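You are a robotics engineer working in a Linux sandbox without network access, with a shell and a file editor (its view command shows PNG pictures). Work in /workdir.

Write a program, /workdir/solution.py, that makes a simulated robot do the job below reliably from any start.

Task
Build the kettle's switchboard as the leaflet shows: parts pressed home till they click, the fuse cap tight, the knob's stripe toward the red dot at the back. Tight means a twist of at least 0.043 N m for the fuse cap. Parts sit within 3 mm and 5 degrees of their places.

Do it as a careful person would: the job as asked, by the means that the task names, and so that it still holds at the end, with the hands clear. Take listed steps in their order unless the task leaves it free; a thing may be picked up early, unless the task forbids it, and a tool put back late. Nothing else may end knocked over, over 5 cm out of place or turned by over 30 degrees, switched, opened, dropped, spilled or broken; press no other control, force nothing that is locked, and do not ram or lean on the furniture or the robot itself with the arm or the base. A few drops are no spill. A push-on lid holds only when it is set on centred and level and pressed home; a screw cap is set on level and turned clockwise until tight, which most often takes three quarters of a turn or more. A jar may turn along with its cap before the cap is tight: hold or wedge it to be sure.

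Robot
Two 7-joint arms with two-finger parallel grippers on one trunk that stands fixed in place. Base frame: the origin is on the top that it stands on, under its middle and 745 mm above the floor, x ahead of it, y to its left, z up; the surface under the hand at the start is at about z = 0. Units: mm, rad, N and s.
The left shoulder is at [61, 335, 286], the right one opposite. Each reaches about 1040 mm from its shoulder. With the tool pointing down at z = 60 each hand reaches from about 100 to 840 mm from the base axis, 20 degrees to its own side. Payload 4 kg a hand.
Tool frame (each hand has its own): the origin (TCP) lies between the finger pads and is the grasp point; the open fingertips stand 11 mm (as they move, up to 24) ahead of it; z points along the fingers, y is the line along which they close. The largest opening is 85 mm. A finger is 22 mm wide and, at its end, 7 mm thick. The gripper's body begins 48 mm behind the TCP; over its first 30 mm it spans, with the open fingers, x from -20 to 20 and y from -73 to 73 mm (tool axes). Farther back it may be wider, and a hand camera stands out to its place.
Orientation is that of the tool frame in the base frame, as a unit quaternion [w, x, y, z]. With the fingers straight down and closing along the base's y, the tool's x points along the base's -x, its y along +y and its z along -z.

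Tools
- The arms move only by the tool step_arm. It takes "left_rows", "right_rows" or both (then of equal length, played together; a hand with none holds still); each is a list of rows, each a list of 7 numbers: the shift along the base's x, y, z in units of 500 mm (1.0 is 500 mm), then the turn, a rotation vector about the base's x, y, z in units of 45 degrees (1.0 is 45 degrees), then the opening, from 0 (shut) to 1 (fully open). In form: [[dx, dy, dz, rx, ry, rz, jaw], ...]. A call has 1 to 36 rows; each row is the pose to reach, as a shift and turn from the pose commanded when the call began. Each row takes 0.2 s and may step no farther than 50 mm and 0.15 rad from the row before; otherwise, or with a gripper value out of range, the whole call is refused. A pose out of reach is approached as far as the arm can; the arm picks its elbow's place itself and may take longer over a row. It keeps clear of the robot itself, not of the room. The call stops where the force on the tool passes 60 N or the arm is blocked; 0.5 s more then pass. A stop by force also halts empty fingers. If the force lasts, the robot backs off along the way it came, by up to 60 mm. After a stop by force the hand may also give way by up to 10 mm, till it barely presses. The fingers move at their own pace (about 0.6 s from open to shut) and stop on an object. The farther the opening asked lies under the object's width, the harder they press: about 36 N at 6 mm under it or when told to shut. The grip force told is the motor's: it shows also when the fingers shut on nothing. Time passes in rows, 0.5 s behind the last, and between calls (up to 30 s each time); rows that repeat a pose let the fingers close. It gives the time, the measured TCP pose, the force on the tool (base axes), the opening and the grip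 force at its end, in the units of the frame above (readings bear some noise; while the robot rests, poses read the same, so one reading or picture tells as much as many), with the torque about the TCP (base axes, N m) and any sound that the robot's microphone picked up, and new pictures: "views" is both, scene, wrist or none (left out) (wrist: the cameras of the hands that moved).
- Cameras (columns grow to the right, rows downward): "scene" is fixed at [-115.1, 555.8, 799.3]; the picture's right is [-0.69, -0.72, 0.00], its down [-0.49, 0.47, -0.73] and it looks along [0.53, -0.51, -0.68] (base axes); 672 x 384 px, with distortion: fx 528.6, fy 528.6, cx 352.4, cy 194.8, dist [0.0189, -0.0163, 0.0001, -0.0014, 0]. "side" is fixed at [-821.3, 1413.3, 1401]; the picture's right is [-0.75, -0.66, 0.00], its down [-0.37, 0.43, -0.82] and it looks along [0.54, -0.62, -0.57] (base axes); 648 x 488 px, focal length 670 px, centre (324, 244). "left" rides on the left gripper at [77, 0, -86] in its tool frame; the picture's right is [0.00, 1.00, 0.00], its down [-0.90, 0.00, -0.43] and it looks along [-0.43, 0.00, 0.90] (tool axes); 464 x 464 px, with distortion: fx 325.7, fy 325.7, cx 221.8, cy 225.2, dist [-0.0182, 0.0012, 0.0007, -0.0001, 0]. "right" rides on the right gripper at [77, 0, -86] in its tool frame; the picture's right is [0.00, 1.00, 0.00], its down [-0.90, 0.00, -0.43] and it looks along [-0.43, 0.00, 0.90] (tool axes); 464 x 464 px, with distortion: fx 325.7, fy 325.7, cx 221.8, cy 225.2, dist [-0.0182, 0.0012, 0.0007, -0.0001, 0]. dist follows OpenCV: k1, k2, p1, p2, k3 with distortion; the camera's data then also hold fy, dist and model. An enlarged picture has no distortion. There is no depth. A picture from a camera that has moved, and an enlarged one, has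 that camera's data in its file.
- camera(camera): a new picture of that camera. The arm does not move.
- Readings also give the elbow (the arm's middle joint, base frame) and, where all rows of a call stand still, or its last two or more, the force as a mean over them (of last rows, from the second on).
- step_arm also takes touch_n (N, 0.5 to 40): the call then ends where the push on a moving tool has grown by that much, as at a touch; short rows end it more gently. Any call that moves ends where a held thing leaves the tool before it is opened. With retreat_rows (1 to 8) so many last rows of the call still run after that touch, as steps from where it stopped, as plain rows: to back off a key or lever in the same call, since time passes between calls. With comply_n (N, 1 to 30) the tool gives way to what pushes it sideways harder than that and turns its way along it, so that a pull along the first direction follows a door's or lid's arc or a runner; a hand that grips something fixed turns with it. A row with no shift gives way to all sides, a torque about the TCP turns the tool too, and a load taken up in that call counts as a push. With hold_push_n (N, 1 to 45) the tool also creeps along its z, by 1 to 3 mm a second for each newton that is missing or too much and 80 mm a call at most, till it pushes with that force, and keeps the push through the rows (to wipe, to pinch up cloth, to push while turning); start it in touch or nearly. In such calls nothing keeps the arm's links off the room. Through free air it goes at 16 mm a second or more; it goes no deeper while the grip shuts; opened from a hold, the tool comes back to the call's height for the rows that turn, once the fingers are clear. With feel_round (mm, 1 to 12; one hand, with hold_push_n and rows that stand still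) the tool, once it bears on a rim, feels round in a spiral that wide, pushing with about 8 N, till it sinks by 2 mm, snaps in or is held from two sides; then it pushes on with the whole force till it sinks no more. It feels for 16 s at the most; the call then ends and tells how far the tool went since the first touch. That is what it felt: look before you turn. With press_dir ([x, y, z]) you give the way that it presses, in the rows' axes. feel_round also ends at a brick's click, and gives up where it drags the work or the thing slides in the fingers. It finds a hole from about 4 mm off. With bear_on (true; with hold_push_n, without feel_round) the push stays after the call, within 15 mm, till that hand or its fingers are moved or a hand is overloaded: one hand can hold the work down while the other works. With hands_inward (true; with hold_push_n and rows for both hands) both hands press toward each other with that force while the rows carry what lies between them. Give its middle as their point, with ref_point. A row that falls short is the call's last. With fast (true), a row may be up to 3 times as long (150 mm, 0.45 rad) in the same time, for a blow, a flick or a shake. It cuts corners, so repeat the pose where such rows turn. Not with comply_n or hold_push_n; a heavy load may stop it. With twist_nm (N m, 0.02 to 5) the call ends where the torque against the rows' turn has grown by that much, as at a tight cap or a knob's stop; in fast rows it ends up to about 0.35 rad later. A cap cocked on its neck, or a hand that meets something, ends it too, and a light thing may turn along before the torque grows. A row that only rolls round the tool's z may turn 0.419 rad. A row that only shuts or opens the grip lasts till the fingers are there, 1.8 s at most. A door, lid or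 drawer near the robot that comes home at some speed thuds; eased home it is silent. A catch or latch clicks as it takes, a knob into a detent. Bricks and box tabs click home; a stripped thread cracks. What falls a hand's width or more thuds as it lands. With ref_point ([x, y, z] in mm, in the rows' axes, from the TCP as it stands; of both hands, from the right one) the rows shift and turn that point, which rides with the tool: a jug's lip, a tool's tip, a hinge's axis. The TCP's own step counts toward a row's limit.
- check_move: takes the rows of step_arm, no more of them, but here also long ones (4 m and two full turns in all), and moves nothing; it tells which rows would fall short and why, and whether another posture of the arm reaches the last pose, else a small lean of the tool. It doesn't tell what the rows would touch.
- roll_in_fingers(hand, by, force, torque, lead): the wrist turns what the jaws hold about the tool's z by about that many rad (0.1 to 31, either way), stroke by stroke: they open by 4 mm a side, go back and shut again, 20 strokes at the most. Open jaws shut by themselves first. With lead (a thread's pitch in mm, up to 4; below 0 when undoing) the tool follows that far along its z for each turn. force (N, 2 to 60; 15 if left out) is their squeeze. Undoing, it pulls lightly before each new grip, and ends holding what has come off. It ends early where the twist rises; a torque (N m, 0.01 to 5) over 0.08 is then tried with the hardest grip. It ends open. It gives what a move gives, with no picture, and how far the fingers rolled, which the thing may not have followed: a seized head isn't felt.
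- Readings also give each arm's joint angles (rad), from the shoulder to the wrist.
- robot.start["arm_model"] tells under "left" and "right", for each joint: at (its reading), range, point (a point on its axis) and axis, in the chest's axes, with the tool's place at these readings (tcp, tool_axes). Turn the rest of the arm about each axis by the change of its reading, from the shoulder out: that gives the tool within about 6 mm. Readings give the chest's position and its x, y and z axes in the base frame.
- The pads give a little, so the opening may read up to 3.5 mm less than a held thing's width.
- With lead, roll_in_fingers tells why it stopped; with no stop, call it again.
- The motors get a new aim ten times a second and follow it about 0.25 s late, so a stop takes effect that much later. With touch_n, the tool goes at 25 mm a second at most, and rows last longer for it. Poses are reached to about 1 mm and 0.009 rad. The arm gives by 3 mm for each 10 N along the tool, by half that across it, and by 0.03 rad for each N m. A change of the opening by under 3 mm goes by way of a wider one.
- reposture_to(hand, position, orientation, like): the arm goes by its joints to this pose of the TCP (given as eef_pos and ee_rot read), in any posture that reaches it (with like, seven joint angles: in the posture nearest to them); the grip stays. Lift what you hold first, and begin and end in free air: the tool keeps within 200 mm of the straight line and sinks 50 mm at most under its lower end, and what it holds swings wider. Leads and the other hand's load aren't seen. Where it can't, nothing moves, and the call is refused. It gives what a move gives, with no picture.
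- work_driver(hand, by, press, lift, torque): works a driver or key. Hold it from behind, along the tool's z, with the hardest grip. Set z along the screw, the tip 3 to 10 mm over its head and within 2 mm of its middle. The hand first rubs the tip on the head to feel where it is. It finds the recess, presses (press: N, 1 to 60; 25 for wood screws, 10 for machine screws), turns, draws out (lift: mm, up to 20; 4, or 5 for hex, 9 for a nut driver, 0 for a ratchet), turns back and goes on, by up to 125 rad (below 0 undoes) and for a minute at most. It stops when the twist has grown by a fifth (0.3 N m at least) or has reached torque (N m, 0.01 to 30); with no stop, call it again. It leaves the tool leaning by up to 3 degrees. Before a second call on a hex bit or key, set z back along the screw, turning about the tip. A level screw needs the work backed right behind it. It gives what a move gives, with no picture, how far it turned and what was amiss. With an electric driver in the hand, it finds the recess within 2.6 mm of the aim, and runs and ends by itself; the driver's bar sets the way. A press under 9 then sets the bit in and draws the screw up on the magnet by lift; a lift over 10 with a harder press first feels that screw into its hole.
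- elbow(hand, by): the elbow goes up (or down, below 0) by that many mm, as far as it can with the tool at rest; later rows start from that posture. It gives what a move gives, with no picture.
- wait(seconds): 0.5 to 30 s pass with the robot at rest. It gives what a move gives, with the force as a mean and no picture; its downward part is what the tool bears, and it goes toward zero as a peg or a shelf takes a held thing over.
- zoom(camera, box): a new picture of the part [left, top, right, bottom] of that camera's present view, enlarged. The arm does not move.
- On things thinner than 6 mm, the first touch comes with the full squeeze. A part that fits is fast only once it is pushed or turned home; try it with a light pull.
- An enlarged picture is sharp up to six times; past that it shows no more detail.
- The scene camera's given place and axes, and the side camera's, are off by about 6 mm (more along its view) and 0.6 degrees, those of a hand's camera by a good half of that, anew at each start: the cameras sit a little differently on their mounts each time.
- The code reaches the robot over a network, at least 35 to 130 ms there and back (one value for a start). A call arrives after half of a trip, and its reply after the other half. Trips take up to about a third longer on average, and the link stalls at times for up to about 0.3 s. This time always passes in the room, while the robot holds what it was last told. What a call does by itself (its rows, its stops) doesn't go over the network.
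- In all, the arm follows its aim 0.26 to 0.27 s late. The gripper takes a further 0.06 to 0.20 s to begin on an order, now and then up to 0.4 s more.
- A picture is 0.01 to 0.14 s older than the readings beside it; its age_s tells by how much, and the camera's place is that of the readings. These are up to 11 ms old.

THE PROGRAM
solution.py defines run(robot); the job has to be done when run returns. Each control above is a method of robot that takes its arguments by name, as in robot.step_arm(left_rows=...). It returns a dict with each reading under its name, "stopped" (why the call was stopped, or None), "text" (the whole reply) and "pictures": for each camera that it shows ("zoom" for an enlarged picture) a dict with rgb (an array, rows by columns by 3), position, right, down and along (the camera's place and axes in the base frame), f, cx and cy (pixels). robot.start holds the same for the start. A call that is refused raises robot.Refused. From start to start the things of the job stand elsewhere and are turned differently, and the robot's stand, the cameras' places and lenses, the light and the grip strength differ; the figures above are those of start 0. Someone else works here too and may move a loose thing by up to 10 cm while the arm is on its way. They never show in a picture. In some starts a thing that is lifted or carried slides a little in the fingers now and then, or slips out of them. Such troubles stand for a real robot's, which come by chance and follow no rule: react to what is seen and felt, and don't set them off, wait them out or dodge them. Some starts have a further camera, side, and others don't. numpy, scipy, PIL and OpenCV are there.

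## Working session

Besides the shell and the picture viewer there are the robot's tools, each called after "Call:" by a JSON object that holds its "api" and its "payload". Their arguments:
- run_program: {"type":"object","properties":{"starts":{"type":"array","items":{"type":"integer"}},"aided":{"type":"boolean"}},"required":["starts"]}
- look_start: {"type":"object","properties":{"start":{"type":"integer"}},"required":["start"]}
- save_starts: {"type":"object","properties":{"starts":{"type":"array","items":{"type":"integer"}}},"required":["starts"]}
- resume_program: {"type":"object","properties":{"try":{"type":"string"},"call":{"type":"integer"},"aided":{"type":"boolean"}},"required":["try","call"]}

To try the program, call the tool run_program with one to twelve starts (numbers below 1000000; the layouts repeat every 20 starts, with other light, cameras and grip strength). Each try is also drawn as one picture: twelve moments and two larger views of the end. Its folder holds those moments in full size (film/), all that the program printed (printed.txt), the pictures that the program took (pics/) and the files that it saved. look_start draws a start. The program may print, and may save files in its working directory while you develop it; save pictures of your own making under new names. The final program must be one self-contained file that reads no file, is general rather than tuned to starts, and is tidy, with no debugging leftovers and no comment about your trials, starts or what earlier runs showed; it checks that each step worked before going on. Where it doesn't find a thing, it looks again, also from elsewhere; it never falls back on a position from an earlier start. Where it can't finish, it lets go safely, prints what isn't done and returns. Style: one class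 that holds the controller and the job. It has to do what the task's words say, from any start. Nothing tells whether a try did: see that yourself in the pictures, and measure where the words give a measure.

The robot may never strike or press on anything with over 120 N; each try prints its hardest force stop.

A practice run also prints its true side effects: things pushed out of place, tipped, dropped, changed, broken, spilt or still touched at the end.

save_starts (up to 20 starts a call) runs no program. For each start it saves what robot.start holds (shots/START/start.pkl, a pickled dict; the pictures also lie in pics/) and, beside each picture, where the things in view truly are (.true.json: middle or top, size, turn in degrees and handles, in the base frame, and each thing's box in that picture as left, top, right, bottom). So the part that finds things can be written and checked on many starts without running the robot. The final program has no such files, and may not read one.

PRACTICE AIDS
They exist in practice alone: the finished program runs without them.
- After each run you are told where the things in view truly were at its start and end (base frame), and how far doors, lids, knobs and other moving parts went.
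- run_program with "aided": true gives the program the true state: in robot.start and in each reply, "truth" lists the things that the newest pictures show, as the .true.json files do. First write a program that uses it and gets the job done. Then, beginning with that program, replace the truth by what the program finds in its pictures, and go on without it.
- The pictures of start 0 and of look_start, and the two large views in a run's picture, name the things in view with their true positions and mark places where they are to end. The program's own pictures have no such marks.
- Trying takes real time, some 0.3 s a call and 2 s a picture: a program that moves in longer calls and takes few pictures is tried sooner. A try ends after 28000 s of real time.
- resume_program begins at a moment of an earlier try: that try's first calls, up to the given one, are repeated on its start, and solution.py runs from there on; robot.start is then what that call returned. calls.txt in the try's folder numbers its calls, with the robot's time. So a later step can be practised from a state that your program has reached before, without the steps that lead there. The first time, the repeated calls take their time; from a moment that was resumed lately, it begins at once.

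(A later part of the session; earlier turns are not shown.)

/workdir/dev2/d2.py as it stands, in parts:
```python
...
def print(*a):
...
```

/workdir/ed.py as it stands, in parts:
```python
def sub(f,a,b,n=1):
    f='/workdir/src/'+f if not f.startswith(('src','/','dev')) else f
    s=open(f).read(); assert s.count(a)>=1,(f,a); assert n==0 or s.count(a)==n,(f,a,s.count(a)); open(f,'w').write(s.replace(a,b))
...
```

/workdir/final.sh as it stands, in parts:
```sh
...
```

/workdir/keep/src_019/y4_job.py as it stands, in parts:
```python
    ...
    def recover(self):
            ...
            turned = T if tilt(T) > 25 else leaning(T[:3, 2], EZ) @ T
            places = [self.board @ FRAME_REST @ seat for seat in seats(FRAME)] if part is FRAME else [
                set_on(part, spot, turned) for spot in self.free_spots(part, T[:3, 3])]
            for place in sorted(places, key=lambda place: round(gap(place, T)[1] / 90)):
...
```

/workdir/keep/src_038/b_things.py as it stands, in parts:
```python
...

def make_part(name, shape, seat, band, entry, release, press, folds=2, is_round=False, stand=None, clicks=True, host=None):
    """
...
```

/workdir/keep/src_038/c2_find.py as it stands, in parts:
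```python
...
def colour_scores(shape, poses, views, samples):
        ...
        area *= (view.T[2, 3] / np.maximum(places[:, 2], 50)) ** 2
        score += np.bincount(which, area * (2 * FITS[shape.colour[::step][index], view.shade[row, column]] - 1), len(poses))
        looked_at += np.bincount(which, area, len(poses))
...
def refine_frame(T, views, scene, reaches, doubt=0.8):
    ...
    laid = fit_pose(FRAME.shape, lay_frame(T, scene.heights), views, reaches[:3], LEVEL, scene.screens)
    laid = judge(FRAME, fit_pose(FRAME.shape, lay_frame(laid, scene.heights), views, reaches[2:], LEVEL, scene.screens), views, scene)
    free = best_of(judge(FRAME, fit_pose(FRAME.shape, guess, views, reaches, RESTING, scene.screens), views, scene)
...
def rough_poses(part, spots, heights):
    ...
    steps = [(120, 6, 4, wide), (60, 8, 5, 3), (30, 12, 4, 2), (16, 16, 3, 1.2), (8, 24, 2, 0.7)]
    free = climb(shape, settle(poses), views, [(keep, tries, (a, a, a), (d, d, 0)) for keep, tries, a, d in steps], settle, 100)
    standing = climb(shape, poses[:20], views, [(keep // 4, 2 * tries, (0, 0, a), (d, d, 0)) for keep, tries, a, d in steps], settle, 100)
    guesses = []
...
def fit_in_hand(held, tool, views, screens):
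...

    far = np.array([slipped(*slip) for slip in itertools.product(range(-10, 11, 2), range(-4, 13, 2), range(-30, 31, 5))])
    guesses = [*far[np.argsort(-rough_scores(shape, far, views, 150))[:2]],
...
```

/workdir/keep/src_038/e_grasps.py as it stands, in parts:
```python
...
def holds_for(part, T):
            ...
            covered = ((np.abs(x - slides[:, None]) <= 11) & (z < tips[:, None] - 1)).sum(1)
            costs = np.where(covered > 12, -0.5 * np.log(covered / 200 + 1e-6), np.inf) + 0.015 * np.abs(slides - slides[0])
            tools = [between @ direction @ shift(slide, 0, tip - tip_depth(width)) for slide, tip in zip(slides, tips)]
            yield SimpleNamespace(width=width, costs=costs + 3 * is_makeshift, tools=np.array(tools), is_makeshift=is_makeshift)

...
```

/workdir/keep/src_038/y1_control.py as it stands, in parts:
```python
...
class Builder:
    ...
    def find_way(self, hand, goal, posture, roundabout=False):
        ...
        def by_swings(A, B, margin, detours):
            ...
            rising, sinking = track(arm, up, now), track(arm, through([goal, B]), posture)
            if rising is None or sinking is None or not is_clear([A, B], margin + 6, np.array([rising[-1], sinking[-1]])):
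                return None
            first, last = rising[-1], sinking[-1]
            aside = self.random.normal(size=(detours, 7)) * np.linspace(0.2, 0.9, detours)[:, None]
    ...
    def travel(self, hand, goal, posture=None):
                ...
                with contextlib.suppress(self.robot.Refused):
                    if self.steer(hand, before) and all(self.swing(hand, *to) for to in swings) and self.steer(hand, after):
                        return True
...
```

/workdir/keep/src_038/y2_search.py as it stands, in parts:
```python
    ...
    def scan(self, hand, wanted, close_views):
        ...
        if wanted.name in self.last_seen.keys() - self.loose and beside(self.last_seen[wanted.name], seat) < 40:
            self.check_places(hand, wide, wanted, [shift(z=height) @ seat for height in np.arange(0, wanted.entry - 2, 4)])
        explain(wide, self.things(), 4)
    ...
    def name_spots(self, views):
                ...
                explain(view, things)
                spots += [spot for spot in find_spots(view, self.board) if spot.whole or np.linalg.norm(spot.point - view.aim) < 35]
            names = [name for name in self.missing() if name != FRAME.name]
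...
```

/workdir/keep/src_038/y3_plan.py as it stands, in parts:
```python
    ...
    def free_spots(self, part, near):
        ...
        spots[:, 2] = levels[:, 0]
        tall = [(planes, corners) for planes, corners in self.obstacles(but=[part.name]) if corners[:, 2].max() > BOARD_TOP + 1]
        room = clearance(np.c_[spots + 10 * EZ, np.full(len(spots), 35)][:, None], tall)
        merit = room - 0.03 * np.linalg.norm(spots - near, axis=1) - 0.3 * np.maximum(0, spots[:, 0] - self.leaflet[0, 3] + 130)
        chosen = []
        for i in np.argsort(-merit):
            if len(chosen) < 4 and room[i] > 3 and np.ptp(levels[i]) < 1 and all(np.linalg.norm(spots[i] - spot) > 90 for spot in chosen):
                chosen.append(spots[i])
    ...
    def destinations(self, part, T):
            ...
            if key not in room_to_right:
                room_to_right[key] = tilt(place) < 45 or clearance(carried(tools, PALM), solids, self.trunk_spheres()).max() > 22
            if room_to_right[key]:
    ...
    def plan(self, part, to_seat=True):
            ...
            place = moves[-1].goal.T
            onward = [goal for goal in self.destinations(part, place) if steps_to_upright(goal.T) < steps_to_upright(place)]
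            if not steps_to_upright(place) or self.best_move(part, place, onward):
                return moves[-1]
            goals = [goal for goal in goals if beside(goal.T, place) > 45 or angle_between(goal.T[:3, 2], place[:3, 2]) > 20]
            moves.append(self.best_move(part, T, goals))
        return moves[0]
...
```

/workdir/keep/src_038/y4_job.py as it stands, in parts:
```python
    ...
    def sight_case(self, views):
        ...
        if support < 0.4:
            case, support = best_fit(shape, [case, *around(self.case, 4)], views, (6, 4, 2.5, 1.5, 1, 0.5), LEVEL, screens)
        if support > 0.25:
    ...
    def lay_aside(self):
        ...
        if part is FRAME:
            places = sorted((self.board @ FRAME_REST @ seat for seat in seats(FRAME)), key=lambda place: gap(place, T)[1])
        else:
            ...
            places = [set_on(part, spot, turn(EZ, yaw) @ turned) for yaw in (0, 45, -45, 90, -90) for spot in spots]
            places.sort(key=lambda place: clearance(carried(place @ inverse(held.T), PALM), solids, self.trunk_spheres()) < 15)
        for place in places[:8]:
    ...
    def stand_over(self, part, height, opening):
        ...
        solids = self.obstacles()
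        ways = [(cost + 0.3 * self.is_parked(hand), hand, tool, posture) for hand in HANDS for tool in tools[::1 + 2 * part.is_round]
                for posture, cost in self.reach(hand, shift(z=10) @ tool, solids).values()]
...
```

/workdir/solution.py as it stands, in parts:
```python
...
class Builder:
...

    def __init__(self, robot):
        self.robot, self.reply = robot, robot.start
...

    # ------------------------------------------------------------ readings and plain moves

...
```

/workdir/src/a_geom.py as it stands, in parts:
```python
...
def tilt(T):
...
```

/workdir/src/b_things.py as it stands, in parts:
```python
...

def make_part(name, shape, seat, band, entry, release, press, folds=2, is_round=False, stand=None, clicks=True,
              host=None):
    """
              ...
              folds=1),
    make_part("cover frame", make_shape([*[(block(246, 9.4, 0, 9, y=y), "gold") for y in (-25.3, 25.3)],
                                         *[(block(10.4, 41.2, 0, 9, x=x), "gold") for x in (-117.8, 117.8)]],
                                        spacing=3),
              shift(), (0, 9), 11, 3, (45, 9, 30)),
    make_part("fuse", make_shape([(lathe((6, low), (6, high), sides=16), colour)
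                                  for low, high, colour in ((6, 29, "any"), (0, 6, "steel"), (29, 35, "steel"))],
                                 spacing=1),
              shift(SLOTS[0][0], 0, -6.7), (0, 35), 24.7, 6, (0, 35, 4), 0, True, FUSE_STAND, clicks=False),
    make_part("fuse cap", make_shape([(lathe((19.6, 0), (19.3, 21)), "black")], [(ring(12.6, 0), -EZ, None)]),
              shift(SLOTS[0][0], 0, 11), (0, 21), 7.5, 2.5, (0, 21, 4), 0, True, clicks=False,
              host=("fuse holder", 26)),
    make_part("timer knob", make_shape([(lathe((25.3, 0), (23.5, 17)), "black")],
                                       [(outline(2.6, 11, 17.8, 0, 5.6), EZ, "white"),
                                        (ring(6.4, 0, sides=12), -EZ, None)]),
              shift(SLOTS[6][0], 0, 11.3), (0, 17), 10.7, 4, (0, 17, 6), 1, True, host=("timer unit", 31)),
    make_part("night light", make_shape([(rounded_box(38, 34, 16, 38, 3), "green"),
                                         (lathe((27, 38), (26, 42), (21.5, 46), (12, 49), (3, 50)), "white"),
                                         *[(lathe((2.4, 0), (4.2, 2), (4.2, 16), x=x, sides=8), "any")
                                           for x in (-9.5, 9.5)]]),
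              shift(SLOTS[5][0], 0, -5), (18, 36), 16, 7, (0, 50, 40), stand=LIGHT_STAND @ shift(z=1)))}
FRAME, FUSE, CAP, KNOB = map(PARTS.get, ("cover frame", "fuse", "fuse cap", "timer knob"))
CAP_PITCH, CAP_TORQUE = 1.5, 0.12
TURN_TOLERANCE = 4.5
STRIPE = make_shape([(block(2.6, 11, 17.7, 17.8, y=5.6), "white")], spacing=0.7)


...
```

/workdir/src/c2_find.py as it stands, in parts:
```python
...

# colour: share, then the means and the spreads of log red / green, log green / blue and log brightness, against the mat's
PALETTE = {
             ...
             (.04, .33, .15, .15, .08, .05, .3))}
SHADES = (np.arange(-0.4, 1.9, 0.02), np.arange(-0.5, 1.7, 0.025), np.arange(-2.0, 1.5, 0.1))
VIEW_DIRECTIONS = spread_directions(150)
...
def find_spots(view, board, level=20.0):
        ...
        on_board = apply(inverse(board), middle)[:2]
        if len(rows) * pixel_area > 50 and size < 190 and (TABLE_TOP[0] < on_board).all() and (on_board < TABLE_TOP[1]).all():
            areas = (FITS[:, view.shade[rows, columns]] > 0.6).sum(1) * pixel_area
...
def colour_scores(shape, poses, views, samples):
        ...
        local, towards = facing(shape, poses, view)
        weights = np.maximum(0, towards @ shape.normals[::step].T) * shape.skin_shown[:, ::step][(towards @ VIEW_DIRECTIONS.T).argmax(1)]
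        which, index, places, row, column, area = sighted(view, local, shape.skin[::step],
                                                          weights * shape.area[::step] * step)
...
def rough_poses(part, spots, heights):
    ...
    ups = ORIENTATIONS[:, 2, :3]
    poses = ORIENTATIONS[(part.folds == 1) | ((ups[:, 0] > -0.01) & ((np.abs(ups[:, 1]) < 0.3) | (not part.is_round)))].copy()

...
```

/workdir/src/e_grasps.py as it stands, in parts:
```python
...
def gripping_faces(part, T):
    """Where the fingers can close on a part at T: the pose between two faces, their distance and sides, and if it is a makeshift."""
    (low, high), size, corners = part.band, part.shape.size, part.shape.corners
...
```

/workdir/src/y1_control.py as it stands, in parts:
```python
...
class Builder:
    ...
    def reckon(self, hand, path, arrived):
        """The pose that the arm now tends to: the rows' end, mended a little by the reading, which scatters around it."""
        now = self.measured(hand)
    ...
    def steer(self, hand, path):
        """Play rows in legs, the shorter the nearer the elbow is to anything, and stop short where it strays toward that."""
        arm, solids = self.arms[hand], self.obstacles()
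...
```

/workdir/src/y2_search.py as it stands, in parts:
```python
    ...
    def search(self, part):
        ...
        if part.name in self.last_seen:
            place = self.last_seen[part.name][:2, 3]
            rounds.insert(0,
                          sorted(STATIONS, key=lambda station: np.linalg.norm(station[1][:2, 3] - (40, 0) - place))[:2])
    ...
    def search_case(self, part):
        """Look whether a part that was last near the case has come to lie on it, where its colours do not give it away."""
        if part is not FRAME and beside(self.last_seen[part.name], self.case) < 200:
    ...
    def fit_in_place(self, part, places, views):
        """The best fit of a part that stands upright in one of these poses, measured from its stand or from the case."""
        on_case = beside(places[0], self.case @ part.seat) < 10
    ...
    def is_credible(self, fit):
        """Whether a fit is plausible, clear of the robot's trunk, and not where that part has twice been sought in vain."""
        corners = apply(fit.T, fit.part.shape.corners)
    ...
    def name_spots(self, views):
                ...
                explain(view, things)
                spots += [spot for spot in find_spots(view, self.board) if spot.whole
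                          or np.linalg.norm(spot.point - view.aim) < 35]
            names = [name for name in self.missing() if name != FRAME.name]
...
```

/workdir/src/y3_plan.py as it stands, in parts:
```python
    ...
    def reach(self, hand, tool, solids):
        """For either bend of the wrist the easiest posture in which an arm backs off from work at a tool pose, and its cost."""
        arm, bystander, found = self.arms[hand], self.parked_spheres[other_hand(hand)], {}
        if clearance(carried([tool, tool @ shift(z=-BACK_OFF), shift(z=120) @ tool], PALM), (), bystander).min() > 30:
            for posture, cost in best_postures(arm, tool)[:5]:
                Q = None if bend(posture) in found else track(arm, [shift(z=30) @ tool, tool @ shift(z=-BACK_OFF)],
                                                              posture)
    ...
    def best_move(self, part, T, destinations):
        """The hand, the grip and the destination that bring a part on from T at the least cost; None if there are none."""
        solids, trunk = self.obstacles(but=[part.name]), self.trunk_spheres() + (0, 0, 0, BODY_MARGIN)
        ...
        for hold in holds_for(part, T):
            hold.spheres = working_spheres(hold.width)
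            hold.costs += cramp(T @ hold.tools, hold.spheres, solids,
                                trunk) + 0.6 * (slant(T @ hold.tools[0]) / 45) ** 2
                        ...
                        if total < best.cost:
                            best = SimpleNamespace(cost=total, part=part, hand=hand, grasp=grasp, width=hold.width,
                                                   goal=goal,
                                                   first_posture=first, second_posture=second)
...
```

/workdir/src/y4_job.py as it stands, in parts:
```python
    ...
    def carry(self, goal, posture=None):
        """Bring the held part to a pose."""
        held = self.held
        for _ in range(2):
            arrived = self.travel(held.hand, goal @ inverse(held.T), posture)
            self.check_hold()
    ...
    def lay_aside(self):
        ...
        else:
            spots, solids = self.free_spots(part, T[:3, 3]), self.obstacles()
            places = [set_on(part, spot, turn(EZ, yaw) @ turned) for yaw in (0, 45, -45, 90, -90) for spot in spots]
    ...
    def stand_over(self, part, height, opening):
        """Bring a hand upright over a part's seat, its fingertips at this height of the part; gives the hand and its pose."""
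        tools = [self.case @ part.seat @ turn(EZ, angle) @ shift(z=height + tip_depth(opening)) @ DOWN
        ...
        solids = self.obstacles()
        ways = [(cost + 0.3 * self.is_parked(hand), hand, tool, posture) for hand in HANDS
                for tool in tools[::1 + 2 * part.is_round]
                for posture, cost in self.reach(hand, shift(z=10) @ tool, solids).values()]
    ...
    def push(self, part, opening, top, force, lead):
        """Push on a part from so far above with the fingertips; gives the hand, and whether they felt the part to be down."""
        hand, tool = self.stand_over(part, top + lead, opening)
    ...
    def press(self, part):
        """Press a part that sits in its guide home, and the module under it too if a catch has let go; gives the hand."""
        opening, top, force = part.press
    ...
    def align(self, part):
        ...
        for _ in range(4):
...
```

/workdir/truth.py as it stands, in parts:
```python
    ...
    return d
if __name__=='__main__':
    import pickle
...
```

```bash
cd /workdir && cat > /tmp/e4.py <<'EOF'
from ed import *
import re
def rs(f,a,b):
    """whitespace-insensitive replace"""
    p='/workdir/src/'+f; s=open(p).read()
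    pat=r'\s+'.join(map(re.escape,a.split()))
    m=list(re.finditer(pat,s)); assert len(m)==1,(f,a,len(m))
    open(p,'w').write(s[:m[0].start()]+b+s[m[0].end():])
f='c2_find.py'
s=open('/workdir/src/'+f).read()
a=s.index('# colour: share'); b=s.index('SHADES = ')
old=s[a:b]; ns={}; exec(old,ns)
new='# Each colour is a few lumps: their share, then the means and the spreads of log red / green, log green / blue\n# and log brightness, against the mat\'s.\nPALETTE = {\n'
def num(v): return re.sub(r'^(-?)0\.',r'\1.',repr(v))
items=[]
for k,l in ns['PALETTE'].items():
    t=['('+', '.join(map(num,x))+')' for x in l]; pre=f'    "{k}": ('
    items.append(pre+(',\n'+' '*len(pre)).join(', '.join(t[i:i+2]) for i in range(0,len(t),2))+')')
new+=',\n'.join(items)+'}\n'; n2={}; exec(new,n2); assert n2['PALETTE']==ns['PALETTE']
open('/workdir/src/'+f,'w').write(s[:a]+new+s[b:])
rs(f,'''view.shade = np.ravel_multi_index([np.round((feature - axis[0]) / (axis[1] - axis[0])).astype(int) for feature, axis in zip(features, SHADES)], [*map(len, SHADES)], mode="clip").astype(np.int32)''',
'''cells = [np.round((feature - axis[0]) / (axis[1] - axis[0])).astype(int) for feature, axis in zip(features, SHADES)]
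    view.shade = np.ravel_multi_index(cells, [*map(len, SHADES)], mode="clip").astype(np.int32)''')
rs(f,'''if len(rows) * pixel_area > 50 and size < 190 and (TABLE_TOP[0] < on_board).all() and (on_board < TABLE_TOP[1]).all():''',
'''is_on_table = (TABLE_TOP[0] < on_board).all() and (on_board < TABLE_TOP[1]).all()
        if len(rows) * pixel_area > 50 and size < 190 and is_on_table:''')
rs(f,'''weights = np.maximum(0, towards @ shape.normals[::step].T) * shape.skin_shown[:, ::step][(towards @ VIEW_DIRECTIONS.T).argmax(1)]
 which, index, places, row, column, area = sighted(view, local, shape.skin[::step], weights * shape.area[::step] * step)''',
'''shown = shape.skin_shown[:, ::step][(towards @ VIEW_DIRECTIONS.T).argmax(1)]
        weights = np.maximum(0, towards @ shape.normals[::step].T) * shown * shape.area[::step] * step
        which, index, places, row, column, area = sighted(view, local, shape.skin[::step], weights)''')
rs(f,'''score += np.bincount(which, area * (2 * FITS[shape.colour[::step][index], view.shade[row, column]] - 1), len(poses))''',
'''agreement = 2 * FITS[shape.colour[::step][index], view.shade[row, column]] - 1
        score += np.bincount(which, area * agreement, len(poses))''')
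rs(f,'''laid = judge(FRAME, fit_pose(FRAME.shape, lay_frame(laid, scene.heights), views, reaches[2:], LEVEL, scene.screens), views, scene)''',
'''laid = fit_pose(FRAME.shape, lay_frame(laid, scene.heights), views, reaches[2:], LEVEL, scene.screens)
    laid = judge(FRAME, laid, views, scene)''')
rs(f,'''poses = ORIENTATIONS[(part.folds == 1) | ((ups[:, 0] > -0.01) & ((np.abs(ups[:, 1]) < 0.3) | (not part.is_round)))].copy()''',
'''distinct = (ups[:, 0] > -0.01) & ((np.abs(ups[:, 1]) < 0.3) | (not part.is_round))
    poses = ORIENTATIONS[(part.folds == 1) | distinct].copy()''')
rs(f,'''free = climb(shape, settle(poses), views, [(keep, tries, (a, a, a), (d, d, 0)) for keep, tries, a, d in steps], settle, 100)
standing = climb(shape, poses[:20], views, [(keep // 4, 2 * tries, (0, 0, a), (d, d, 0)) for keep, tries, a, d in steps], settle, 100)''',
'''tumbling = [(keep, tries, (a, a, a), (d, d, 0)) for keep, tries, a, d in steps]
    spinning = [(keep // 4, 2 * tries, (0, 0, a), (d, d, 0)) for keep, tries, a, d in steps]
    free = climb(shape, settle(poses), views, tumbling, settle, 100)
    standing = climb(shape, poses[:20], views, spinning, settle, 100)''')
rs(f,'''far = np.array([slipped(*slip) for slip in itertools.product(range(-10, 11, 2), range(-4, 13, 2), range(-30, 31, 5))])''',
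'''slips = itertools.product(range(-10, 11, 2), range(-4, 13, 2), range(-30, 31, 5))
    far = np.array([slipped(*slip) for slip in slips])''')
f='y3_plan.py'
rs(f,'''tall = [(planes, corners) for planes, corners in self.obstacles(but=[part.name]) if corners[:, 2].max() > BOARD_TOP + 1]''',
'''tall = [(planes, corners) for planes, corners in self.obstacles(but=[part.name])
                if corners[:, 2].max() > BOARD_TOP + 1]''')
rs(f,'''merit = room - 0.03 * np.linalg.norm(spots - near, axis=1) - 0.3 * np.maximum(0, spots[:, 0] - self.leaflet[0, 3] + 130)''',
'''by_leaflet = np.maximum(0, spots[:, 0] - self.leaflet[0, 3] + 130)
        merit = room - 0.03 * np.linalg.norm(spots - near, axis=1) - 0.3 * by_leaflet''')
rs(f,'''if len(chosen) < 4 and room[i] > 3 and np.ptp(levels[i]) < 1 and all(np.linalg.norm(spots[i] - spot) > 90 for spot in chosen):''',
'''if (len(chosen) < 4 and room[i] > 3 and np.ptp(levels[i]) < 1
                    and all(np.linalg.norm(spots[i] - spot) > 90 for spot in chosen)):''')
rs(f,'''room_to_right[key] = tilt(place) < 45 or clearance(carried(tools, PALM), solids, self.trunk_spheres()).max() > 22''',
'''room_to_right[key] = (tilt(place) < 45
                                      or clearance(carried(tools, PALM), solids, self.trunk_spheres()).max() > 22)''')
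rs(f,'''"""For either bend of the wrist the easiest posture in which an arm backs off from work at a tool pose, and its cost."""''',
'''"""For either bend of the wrist the easiest posture in which an arm backs off from a tool pose, and its cost."""''')
rs(f,'''for posture, cost in best_postures(arm, tool)[:5]:
 Q = None if bend(posture) in found else track(arm, [shift(z=30) @ tool, tool @ shift(z=-BACK_OFF)], posture)''',
'''way_out = [shift(z=30) @ tool, tool @ shift(z=-BACK_OFF)]
            for posture, cost in best_postures(arm, tool)[:5]:
                Q = None if bend(posture) in found else track(arm, way_out, posture)''')
rs(f,'''"""The hand, the grip and the destination that bring a part on from T at the least cost; None if there are none."""''',
'''"""The hand, the grip and the destination that bring a part on from T at the least cost, if there are any."""''')
rs(f,'''hold.spheres = working_spheres(hold.width)
hold.costs += cramp(T @ hold.tools, hold.spheres, solids, trunk) + 0.6 * (slant(T @ hold.tools[0]) / 45) ** 2''',
'''hold.spheres, tools = working_spheres(hold.width), T @ hold.tools
            hold.costs += cramp(tools, hold.spheres, solids, trunk) + 0.6 * (slant(tools[0]) / 45) ** 2''')
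rs(f,'''width=hold.width, goal=goal, first_posture=first, second_posture=second)''','''width=hold.width,
                                                   goal=goal, first_posture=first, second_posture=second)''')
rs(f,'''best.spare = next((spare for spare in (18, 14, 10) if cramp((T @ best.grasp)[None], working_spheres(best.width, spare + 4), solids, trunk)[0] < np.inf), SPARE)''',
'''tools = (T @ best.grasp)[None]
        best.spare = next((spare for spare in (18, 14, 10)
                           if cramp(tools, working_spheres(best.width, spare + 4), solids, trunk)[0] < np.inf), SPARE)''')
rs(f,'''onward = [goal for goal in self.destinations(part, place) if steps_to_upright(goal.T) < steps_to_upright(place)]''',
'''onward = [goal for goal in self.destinations(part, place)
                      if steps_to_upright(goal.T) < steps_to_upright(place)]''')
rs(f,'''goals = [goal for goal in goals if beside(goal.T, place) > 45 or angle_between(goal.T[:3, 2], place[:3, 2]) > 20]''',
'''goals = [goal for goal in goals
                     if beside(goal.T, place) > 45 or angle_between(goal.T[:3, 2], place[:3, 2]) > 20]''')
f='e_grasps.py'
rs(f,'''"""Where the fingers can close on a part at T: the pose between two faces, their distance and sides, and if it is a makeshift."""''',
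'''"""Pairs of faces to grip on a part at T: the pose between them, their distance and sides, and if a makeshift."""''')
rs(f,'''costs = np.where(covered > 12, -0.5 * np.log(covered / 200 + 1e-6), np.inf) + 0.015 * np.abs(slides - slides[0])''',
'''costs = np.where(covered > 12, -0.5 * np.log(covered / 200 + 1e-6), np.inf)
            costs += 0.015 * np.abs(slides - slides[0]) + 3 * is_makeshift''')
rs(f,'''yield SimpleNamespace(width=width, costs=costs + 3 * is_makeshift, tools=np.array(tools), is_makeshift=is_makeshift)''',
'''yield SimpleNamespace(width=width, costs=costs, tools=np.array(tools), is_makeshift=is_makeshift)''')
f='y1_control.py'
rs(f,'''rows = [[*(T[:3, 3] - start[:3, 3]) / 500, *rotvec(T @ inverse(start)) / (np.pi / 4), self.opening[hand] / 85] for T in leg]''',
'''jaw = self.opening[hand] / 85
            rows = [[*(T[:3, 3] - start[:3, 3]) / 500, *rotvec(T @ inverse(start)) / (np.pi / 4), jaw] for T in leg]''')
rs(f,'''if rising is None or sinking is None or not is_clear([A, B], margin + 6, np.array([rising[-1], sinking[-1]])):
 return None
 first, last = rising[-1], sinking[-1]''','''if rising is None or sinking is None:
                return None
            first, last = rising[-1], sinking[-1]
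            if not is_clear([A, B], margin + 6, np.array([first, last])):
                return None''')
rs(f,'''if self.steer(hand, before) and all(self.swing(hand, *to) for to in swings) and self.steer(hand, after):''',
'''if (self.steer(hand, before) and all(self.swing(hand, *to) for to in swings)
                            and self.steer(hand, after)):''')
rs(f,'''"""The pose that the arm now tends to: the rows' end, mended a little by the reading, which scatters around it."""''',
'''"""The pose that the arm now tends to: the rows' end, mended a little by the reading, which scatters."""''')
rs(f,'''"""Play rows in legs, the shorter the nearer the elbow is to anything, and stop short where it strays toward that."""''',
'''"""Play rows in legs, the shorter the nearer the elbow is to anything; stop where it strays toward that."""''')
f='y2_search.py'
rs(f,'''mat = np.vstack([on_level(view, np.argwhere(FITS[COLOURS.index("mat")][view.shade] > 0.7)[::20, ::-1], BOARD_TOP) for view in views])''',
'''is_mat = FITS[COLOURS.index("mat")] > 0.7
            mat = np.vstack([on_level(view, np.argwhere(is_mat[view.shade])[::20, ::-1], BOARD_TOP) for view in views])''')
rs(f,'''return [self.look(hand) for station in (camera_over(x + 60, y, 290), camera_over(x, y - side * 80, 270, 90 * side)) if any(''',
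'''stations = camera_over(x + 60, y, 290), camera_over(x, y - side * 80, 270, 90 * side)
        return [self.look(hand) for station in stations
                if any(''')
rs(f,'''place = self.last_seen[part.name][:2, 3]
rounds.insert(0, sorted(STATIONS, key=lambda station: np.linalg.norm(station[1][:2, 3] - (40, 0) - place))[:2])''',
'''over_it = shift(40) @ self.last_seen[part.name]
            rounds.insert(0, sorted(STATIONS, key=lambda station: beside(station[1], over_it))[:2])''')
rs(f,'''self.check_places(hand, wide, wanted, [shift(z=height) @ seat for height in np.arange(0, wanted.entry - 2, 4)])''',
'''places = [shift(z=height) @ seat for height in np.arange(0, wanted.entry - 2, 4)]
            self.check_places(hand, wide, wanted, places)''')
rs(f,'''spots += [spot for spot in find_spots(view, self.board) if spot.whole or np.linalg.norm(spot.point - view.aim) < 35]''',
'''spots += [spot for spot in find_spots(view, self.board)
                          if spot.whole or np.linalg.norm(spot.point - view.aim) < 35]''')
rs(f,'''"""Look whether a part that was last near the case has come to lie on it, where its colours do not give it away."""''',
'''"""Look whether a part that was last near the case lies on it, where its colours do not give it away."""''')
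rs(f,'''"""The best fit of a part that stands upright in one of these poses, measured from its stand or from the case."""''',
'''"""The best fit of a part that stands upright in one of these poses, measured from its stand or the case."""''')
rs(f,'''"""Whether a fit is plausible, clear of the robot's trunk, and not where that part has twice been sought in vain."""''',
'''"""Whether a fit is plausible, clear of the trunk, and not where that part has twice been sought in vain."""''')
f='y4_job.py'
rs(f,'''case, support = best_fit(shape, [case, *around(self.case, 4)], views, (6, 4, 2.5, 1.5, 1, 0.5), LEVEL, screens)''',
'''guesses = [case, *around(self.case, 4)]
            case, support = best_fit(shape, guesses, views, (6, 4, 2.5, 1.5, 1, 0.5), LEVEL, screens)''')
rs(f,'''held = self.held
self.carry(shift(z=35) @ place, posture)
self.sight_held([self.look(held.hand, apply(shift(z=35) @ place, held.part.shape.middle), 1.6 * held.part.shape.size.max())])''',
'''held, shape, hover = self.held, self.held.part.shape, shift(z=35) @ place
        self.carry(hover, posture)
        self.sight_held([self.look(held.hand, apply(hover, shape.middle), 1.6 * shape.size.max())])''')
rs(f,'''places = sorted((self.board @ FRAME_REST @ seat for seat in seats(FRAME)), key=lambda place: gap(place, T)[1])''',
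'''places = [self.board @ FRAME_REST @ seat for seat in seats(FRAME)]
            places.sort(key=lambda place: gap(place, T)[1])''')
rs(f,'''spots, solids = self.free_spots(part, T[:3, 3]), self.obstacles()''','''spots, solids, trunk = self.free_spots(part, T[:3, 3]), self.obstacles(), self.trunk_spheres()''')
rs(f,'''places.sort(key=lambda place: clearance(carried(place @ inverse(held.T), PALM), solids, self.trunk_spheres()) < 15)''',
'''places.sort(key=lambda place: clearance(carried(place @ inverse(held.T), PALM), solids, trunk) < 15)''')
rs(f,'''ways = [(cost + 0.3 * self.is_parked(hand), hand, tool, posture) for hand in HANDS for tool in tools[::1 + 2 * part.is_round]''',
'''ways = [(cost + 0.3 * self.is_parked(hand), hand, tool, posture)
                for hand in HANDS for tool in tools[::1 + 2 * part.is_round]''')
rs(f,'''"""Bring a hand upright over a part's seat, its fingertips at this height of the part; gives the hand and its pose."""''',
'''"""Bring a hand upright over a part's seat, its tips at this height of the part; gives the hand and its pose."""''')
rs(f,'''"""Push on a part from so far above with the fingertips; gives the hand, and whether they felt the part to be down."""''',
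'''"""Push on a part with the fingertips from so far above; gives the hand, and whether the part is down."""''')
rs(f,'''"""Press a part that sits in its guide home, and the module under it too if a catch has let go; gives the hand."""''',
'''"""Press a part in its guide home, and the module under it too if a catch has let go; gives the hand."""''')
rs(f,'''"""Turn the knob on its shaft till its stripe is seen to point the right way, since its catch will keep it so."""''',
'''"""Turn the knob on its shaft till its stripe is seen to point the right way; its catch will keep it so."""''')
f='b_things.py'
rs(f,'''clips = [(np.array([(x, side * 17.0, z) for x, z in ((-3.1, 3), (3.1, 3), (3.1, 12), (-3.1, 12))]), side * EY, "any") for side in (-1, 1)]''',
'''clip = (-3.1, 3), (3.1, 3), (3.1, 12), (-3.1, 12)
    clips = [(np.array([(x, side * 17.0, z) for x, z in clip]), side * EY, "any") for side in (-1, 1)]''')
rs(f,'''def make_part(name, shape, seat, band, entry, release, press, folds=2, is_round=False, stand=None, clicks=True, host=None):''',
'''def make_part(name, shape, seat, band, entry, release, press,
              folds=2, is_round=False, stand=None, clicks=True, host=None):''')
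s=open('/workdir/src/'+f).read(); a=s.index('    make_part("cover frame"'); b=s.index('FRAME, FUSE, CAP')
s=s[:a]+'''    make_part("cover frame",
              make_shape([*[(block(246, 9.4, 0, 9, y=y), "gold") for y in (-25.3, 25.3)],
                          *[(block(10.4, 41.2, 0, 9, x=x), "gold") for x in (-117.8, 117.8)]], spacing=3),
              shift(), band=(0, 9), entry=11, release=3, press=(45, 9, 30)),
    make_part("fuse",
              make_shape([(lathe((6, low), (6, high), sides=16), colour)
                          for low, high, colour in ((6, 29, "any"), (0, 6, "steel"), (29, 35, "steel"))], spacing=1),
              shift(SLOTS[0][0], 0, -6.7), band=(0, 35), entry=24.7, release=6, press=(0, 35, 4),
              folds=0, is_round=True, stand=FUSE_STAND, clicks=False),
    make_part("fuse cap",
              make_shape([(lathe((19.6, 0), (19.3, 21)), "black")], [(ring(12.6, 0), -EZ, None)]),
              shift(SLOTS[0][0], 0, 11), band=(0, 21), entry=7.5, release=2.5, press=(0, 21, 4),
              folds=0, is_round=True, clicks=False, host=("fuse holder", 26)),
    make_part("timer knob",
              make_shape([(lathe((25.3, 0), (23.5, 17)), "black")],
                         [(outline(2.6, 11, 17.8, 0, 5.6), EZ, "white"), (ring(6.4, 0, sides=12), -EZ, None)]),
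              shift(SLOTS[6][0], 0, 11.3), band=(0, 17), entry=10.7, release=4, press=(0, 17, 6),
              folds=1, is_round=True, host=("timer unit", 31)),
    make_part("night light",
              make_shape([(rounded_box(38, 34, 16, 38, 3), "green"),
                          (lathe((27, 38), (26, 42), (21.5, 46), (12, 49), (3, 50)), "white"),
                          *[(lathe((2.4, 0), (4.2, 2), (4.2, 16), x=x, sides=8), "any") for x in (-9.5, 9.5)]]),
              shift(SLOTS[5][0], 0, -5), band=(18, 36), entry=16, release=7, press=(0, 50, 40),
              stand=LIGHT_STAND @ shift(z=1)))}
'''+s[b:]
open('/workdir/src/'+f,'w').write(s)
EOF
cp -r src /tmp/src_w; sh py.sh /tmp/e4.py; awk 'length>120{print FILENAME":"FNR": "length": "$0}' src/*.py; diff keep/src_038/d_arm.py src/d_arm.py | grep -B0 '^>' ; grep -n "knuckle, link" -B6 -A8 src/d_arm.py; grep -n "for swing, wrist" -B3 -A3 src/d_arm.py; grep -n "^FURTHER_STATIONS" -A3 src/d_arm.py; grep -n "gaps = np.minimum(gaps, np.sqrt" -B4 -A2 src/d_arm.py
```

```text
src/c1_pictures.py:143: 132:     """The share of the predicted edges that the views confirm, and their length; upright weighs those that run down the picture."""
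src/d_arm.py:45: 122:     """Joint angles for the tool poses, found from Q and eased for so many rounds, and which of the poses were reached."""
src/d_arm.py:73: 124:     """The different postures that reach a tool pose, the easiest first, each with its cost; a straight wrist costs more."""
src/d_arm.py:103: 129:     """The joint angles along a path from the posture q, or None where the arm cannot follow. In rows it moves them the least."""
src/d_arm.py:242: 137:             gaps = np.minimum(gaps, np.sqrt((flat[:, 0] - x) ** 2 + (flat[:, 1] - y) ** 2 + (flat[:, 2] - z) ** 2) - flat[:, 3] - radius)
>              for swing, wrist,
>              bend in ((0, 0, 0), (0, 0, -1.7), (0.7, 1.3, 0), (-0.7, -1.3, 0), (0, 1.3, -1.7), (0, -1.3, -1.7))
--
> FURTHER_STATIONS = [(hand, camera_over(x, side * y - 20, 400, 180 + side * yaw, lean))
>                     for hand, side in zip(HANDS, (1, -1))
--
>                  (-46, 10, -118, 16), (83, 0, -102, 24), (55, 0, -116, 12), (62, -25, -160, 24), (62, 25, -160, 24)],
>                 float)
--
>     knuckle, link = np.array([0, y + 25.7, z - 51]), np.array([0, 30.6 + 31.7 * np.cos(crank),
>                                                                -83.5 + 31.7 * np.sin(crank)])
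--
>         finger += [chain((x, y + 8, z - 43), knuckle + (x, 0, 0), 7, 3),
>                    chain(knuckle + (x, 0, -8), link + (x, 0, 0), 8, 5),
--
>     return np.vstack([link_spheres(arm, posture)[0],
>                       carried(tool, np.vstack([PALM, chain((0, -30, -20), (0, 30, -20), 45, 2)]))])
185-                  chain((0, 0, 130), (-170, 0, 780), 24, 18), [(-140, 0, 880, 90)]])
186-
187-
188-def hand_spheres(opening):
189-    y, z = opening / 2, tip_depth(opening)
190-    crank = 0.8 * (1 - opening / 85) - 0.12
191:    knuckle, link = np.array([0, y + 25.7, z - 51]), np.array([0, 30.6 + 31.7 * np.cos(crank),
192-                                                               -83.5 + 31.7 * np.sin(crank)])
193-    finger = [chain((x, y + 3.3, z - 3.3), (x, y + 3.3, z - 34), 3.3, 6) for x in (-7.7, 0, 7.7)]
194-    finger += [chain((x, y + 1, z - 1), (x, y + 5.6, z - 1), 1, 2) for x in (-10, 10)]
195-    finger += [chain((x, y + 8, z - 10), (x, y + 8, z - 34), 4.5, 4) for x in (-3.5, 3.5)]
196-    for x in (-8, 8):
197-        finger += [chain((x, y + 8, z - 43), knuckle + (x, 0, 0), 7, 3),
198-                   chain(knuckle + (x, 0, -8), link + (x, 0, 0), 8, 5),
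199-                   chain((1.5 * x, y + 7, z - 46), (1.5 * x, 13, -77), 7.5, 4)[:3]]
63-    reach = target[:3, 3] - 300 * target[:3, 2] - arm.points[1]
64-    facing = np.arctan2(reach[1], reach[0]) * np.sign(arm.axes[0, 2])
65-    seeds = [ELBOW_UP + (facing + swing, 0, swing * 1.3, 0, wrist, bend, roll)
66:             for swing, wrist,
67-             bend in ((0, 0, 0), (0, 0, -1.7), (0.7, 1.3, 0), (-0.7, -1.3, 0), (0, 1.3, -1.7), (0, -1.3, -1.7))
68-             for roll in (-1.6, 1.6)]
69-    return np.clip(seeds, *arm.limits)
163:FURTHER_STATIONS = [(hand, camera_over(x, side * y - 20, 400, 180 + side * yaw, lean))
164-                    for hand, side in zip(HANDS, (1, -1))
165-                    for x, y, yaw, lean in ((500, 480, 0, 35), (480, 280, -50, 25), (380, 0, -70, 15), (230, 0, 0, 20),
166-                                            (260, 230, 0, 10), (250, 560, 0, 15))]
238-        gaps[near] = np.minimum(gaps[near], (flat[near, :3] @ planes[:, :3].T + planes[:, 3]).max(1) - flat[near, 3])
239-    if others is not None:
240-        for x, y, z, radius in others[((others[:, :3] + others[:, 3:] > low.min(0))
241-                                       & (others[:, :3] - others[:, 3:] < high.max(0))).all(1)].astype(np.float32):
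242:            gaps = np.minimum(gaps, np.sqrt((flat[:, 0] - x) ** 2 + (flat[:, 1] - y) ** 2 + (flat[:, 2] - z) ** 2) - flat[:, 3] - radius)
243-    return gaps.reshape(spheres.shape[:-1]).min(-1)
244-
```

```bash
cd /workdir && cat > /tmp/e5.py <<'EOF'
exec(open('/tmp/e4.py').read().split("f='c2_find.py'")[0])
rs('c1_pictures.py','''"""The share of the predicted edges that the views confirm, and their length; upright weighs those that run down the picture."""''',
'''"""The share of the predicted edges that the views confirm, and their length; upright weighs the upright ones."""''')
f='d_arm.py'
rs(f,'''"""Joint angles for the tool poses, found from Q and eased for so many rounds, and which of the poses were reached."""''',
'''"""Joint angles for the tool poses, found from Q and eased for so many rounds, and which poses were reached."""''')
rs(f,'''"""The different postures that reach a tool pose, the easiest first, each with its cost; a straight wrist costs more."""''',
'''"""The postures that reach a tool pose, the easiest first, each with its cost; a straight wrist costs more."""''')
rs(f,'''"""The joint angles along a path from the posture q, or None where the arm cannot follow. In rows it moves them the least."""''',
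'''"""The joint angles along a path of rows from the posture q, moved the least; None where the arm cannot follow."""''')
rs(f,'''gaps = np.minimum(gaps, np.sqrt((flat[:, 0] - x) ** 2 + (flat[:, 1] - y) ** 2 + (flat[:, 2] - z) ** 2) - flat[:, 3] - radius)''',
'''apart = np.sqrt((flat[:, 0] - x) ** 2 + (flat[:, 1] - y) ** 2 + (flat[:, 2] - z) ** 2)
            gaps = np.minimum(gaps, apart - flat[:, 3] - radius)''')
rs(f,'''knuckle, link = np.array([0, y + 25.7, z - 51]), np.array([0, 30.6 + 31.7 * np.cos(crank), -83.5 + 31.7 * np.sin(crank)])''',
'''knuckle = np.array([0, y + 25.7, z - 51])
    link = np.array([0, 30.6 + 31.7 * np.cos(crank), -83.5 + 31.7 * np.sin(crank)])''')
rs(f,'''seeds = [ELBOW_UP + (facing + swing, 0, swing * 1.3, 0, wrist, bend, roll)
for swing, wrist, bend in ((0, 0, 0), (0, 0, -1.7), (0.7, 1.3, 0), (-0.7, -1.3, 0), (0, 1.3, -1.7), (0, -1.3, -1.7))
for roll in (-1.6, 1.6)]''','''changes = (0, 0, 0), (0, 0, -1.7), (0.7, 1.3, 0), (-0.7, -1.3, 0), (0, 1.3, -1.7), (0, -1.3, -1.7)
    seeds = [ELBOW_UP + (facing + swing, 0, swing * 1.3, 0, wrist, bend, roll)
             for swing, wrist, bend in changes for roll in (-1.6, 1.6)]''')
EOF
sh py.sh /tmp/e5.py; awk 'length>120{print FILENAME":"FNR": "length": "$0}' src/*.py; sh final.sh; python3 -m pyflakes solution.py 2>&1 | head; cat /tmp/k1.py; cat py.sh
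cat > /tmp/cmp.py <<'EOF'
import importlib.util,numpy as np
def load(p,n):
    s=importlib.util.spec_from_file_location(n,p); m=importlib.util.module_from_spec(s); s.loader.exec_module(m); return m
a=load('/workdir/keep/solution_032.py','a'); b=load('/workdir/solution.py','b')
for n in a.PARTS:
    p,q=a.PARTS[n],b.PARTS[n]
    assert np.array_equal(p.shape.points,q.shape.points) and np.array_equal(p.seat,q.seat)
    print(n,[(k,getattr(p,k),getattr(q,k)) for k in ('band','entry','release','press','folds','is_round','clicks') if getattr(p,k)!=getattr(q,k)],np.array_equal(p.stand,q.stand))
print(np.array_equal(a.FITS,b.FITS),np.array_equal(a.hand_spheres(30),b.hand_spheres(30)))
EOF
python3 /tmp/cmp.py
```

```text
python3.13: No module named pyflakes
from kin import *
import os
runs={}
for d in sorted(os.listdir('/workdir/runs')):
    if d[:3] in('023','024','027','028','029') and os.path.exists(f'/workdir/runs/{d}/log.txt'): runs[int(d.split('start')[1])%20]=d
for s in [int(a) for a in sys.argv[1:]]:
    if s not in runs: continue
    b=from_log(runs[s]); rig(b); t=time.process_time()
    b.loose['cover frame']=b.board@FRAME_REST; b.loose['fuse']=b.board@FUSE_STAND
    for h,st in STATIONS: 
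        if not b.go(h,st): print('station fails')
    out=job(b,[n for n in PARTS if n in b.loose])
    print(s,len(b.built),dict(b.stat),'least',round(b.least),out,round(time.process_time()-t),flush=True)
cd /workdir; python3 -c "import sys; sys.argv=sys.argv[1:]; sys.path.insert(0,'/workdir'); exec(compile(open(sys.argv[0]).read(),sys.argv[0],'exec'))" "$@"
fuse holder [] True
pilot lamp [] True
red switch [] True
three-pin socket [] True
white switch [] True
two-pin socket [] True
timer unit [] True
cover frame [] True
fuse [] True
fuse cap [] True
timer knob [('release', 3, 4), ('press', (0, 17, 13), (0, 17, 6))] True
night light [] True
True True
```

```bash
cd /workdir && cat > /tmp/undef.py <<'EOF'
import dis,builtins,types,importlib.util
s=importlib.util.spec_from_file_location('m','/workdir/solution.py'); m=importlib.util.module_from_spec(s); s.loader.exec_module(m)
src=open('/workdir/solution.py').read(); code=compile(src,'s','exec'); used=set(); attrs=set()
def walk(c):
    for i in dis.get_instructions(c):
        if i.opname in('LOAD_GLOBAL','LOAD_NAME'):
            used.add(i.argval)
            if not hasattr(m,i.argval) and not hasattr(builtins,i.argval) and i.argval!='__name__': print('undefined',i.argval,c.co_name)
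        if i.opname in('LOAD_ATTR',): attrs.add(i.argval)
    for k in c.co_consts:
        if isinstance(k,types.CodeType): walk(k)
walk(code)
print('unused',[n for n in vars(m) if not n.startswith('__') and n not in used],[n for n in vars(m.Builder) if not n.startswith('__') and n not in attrs])
import re
print('unknown self.',{a for a in re.findall(r'self\.(\w+)',src) if not hasattr(m.Builder,a) and not re.search(r'self\.'+a+r'\b[^=\n]*=',src[src.index('def __init__'):src.index('readings and plain')])})
EOF
python3 /tmp/undef.py; head -20 kin.py; (timeout 280 sh py.sh /tmp/k1.py 12 19 2>&1 | tail -5)
```

```text
unused ['run'] []
unknown self. set()
from lgs import *
from lgs import _p
import time,collections
def lying(o,top,t):
    d=unit(np.array([top[0],top[1],0.])); yaw=np.degrees(np.arctan2(d[1],d[0]))
    return shift(*o)@turn(EZ,yaw)@turn(EY,t)
def rig(b):
    b.stat=collections.Counter(); b.least=1e9
    def setq(h,q):
        T=forward(b.arms[h],q[None])[2][0]; x,y,z,w=Rotation.from_matrix(T[:3,:3]).as_quat()
        b.reply=dict(b.reply); b.reply.update({h+'_eef_pos':T[:3,3].tolist(),h+'_ee_rot':[w,x,y,z],h+'_joint angles':q.tolist(),h+'_width':b.held.width if b.held and b.held.hand==h else b.opening[h],'stopped':None,'text':''})
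        L=link_spheres(b.arms[h],q)[0]; b.least=min(b.least,(L[:,1]-L[:,3]).min()-(b.board[1,3]-715))
    def follow(h,path,**o):
        q=b.joints(h)
        if len(path): b.stat['calls']+=1+(len(path)-1)//20; b.stat['rows']+=len(path)
        for T in path:
            r,ok=solve_joints(b.arms[h],T[None],q[None],0)
            for k in range(30):
                if ok[0]: break
                r,ok=solve_joints(b.arms[h],T[None],r,0)
12 12 {'calls': 130, 'rows': 666, 'swings': 2, 'regrip': 1} least 74 [] 73
19 12 {'calls': 140, 'rows': 709, 'swings': 6, 'regrip': 2} least 183 [] 74
```

```bash
cd /workdir && sh final.sh && cp solution.py keep/solution_039.py && rm -rf keep/src_039 && cp -r src keep/src_039
```

```text
(no output)
```

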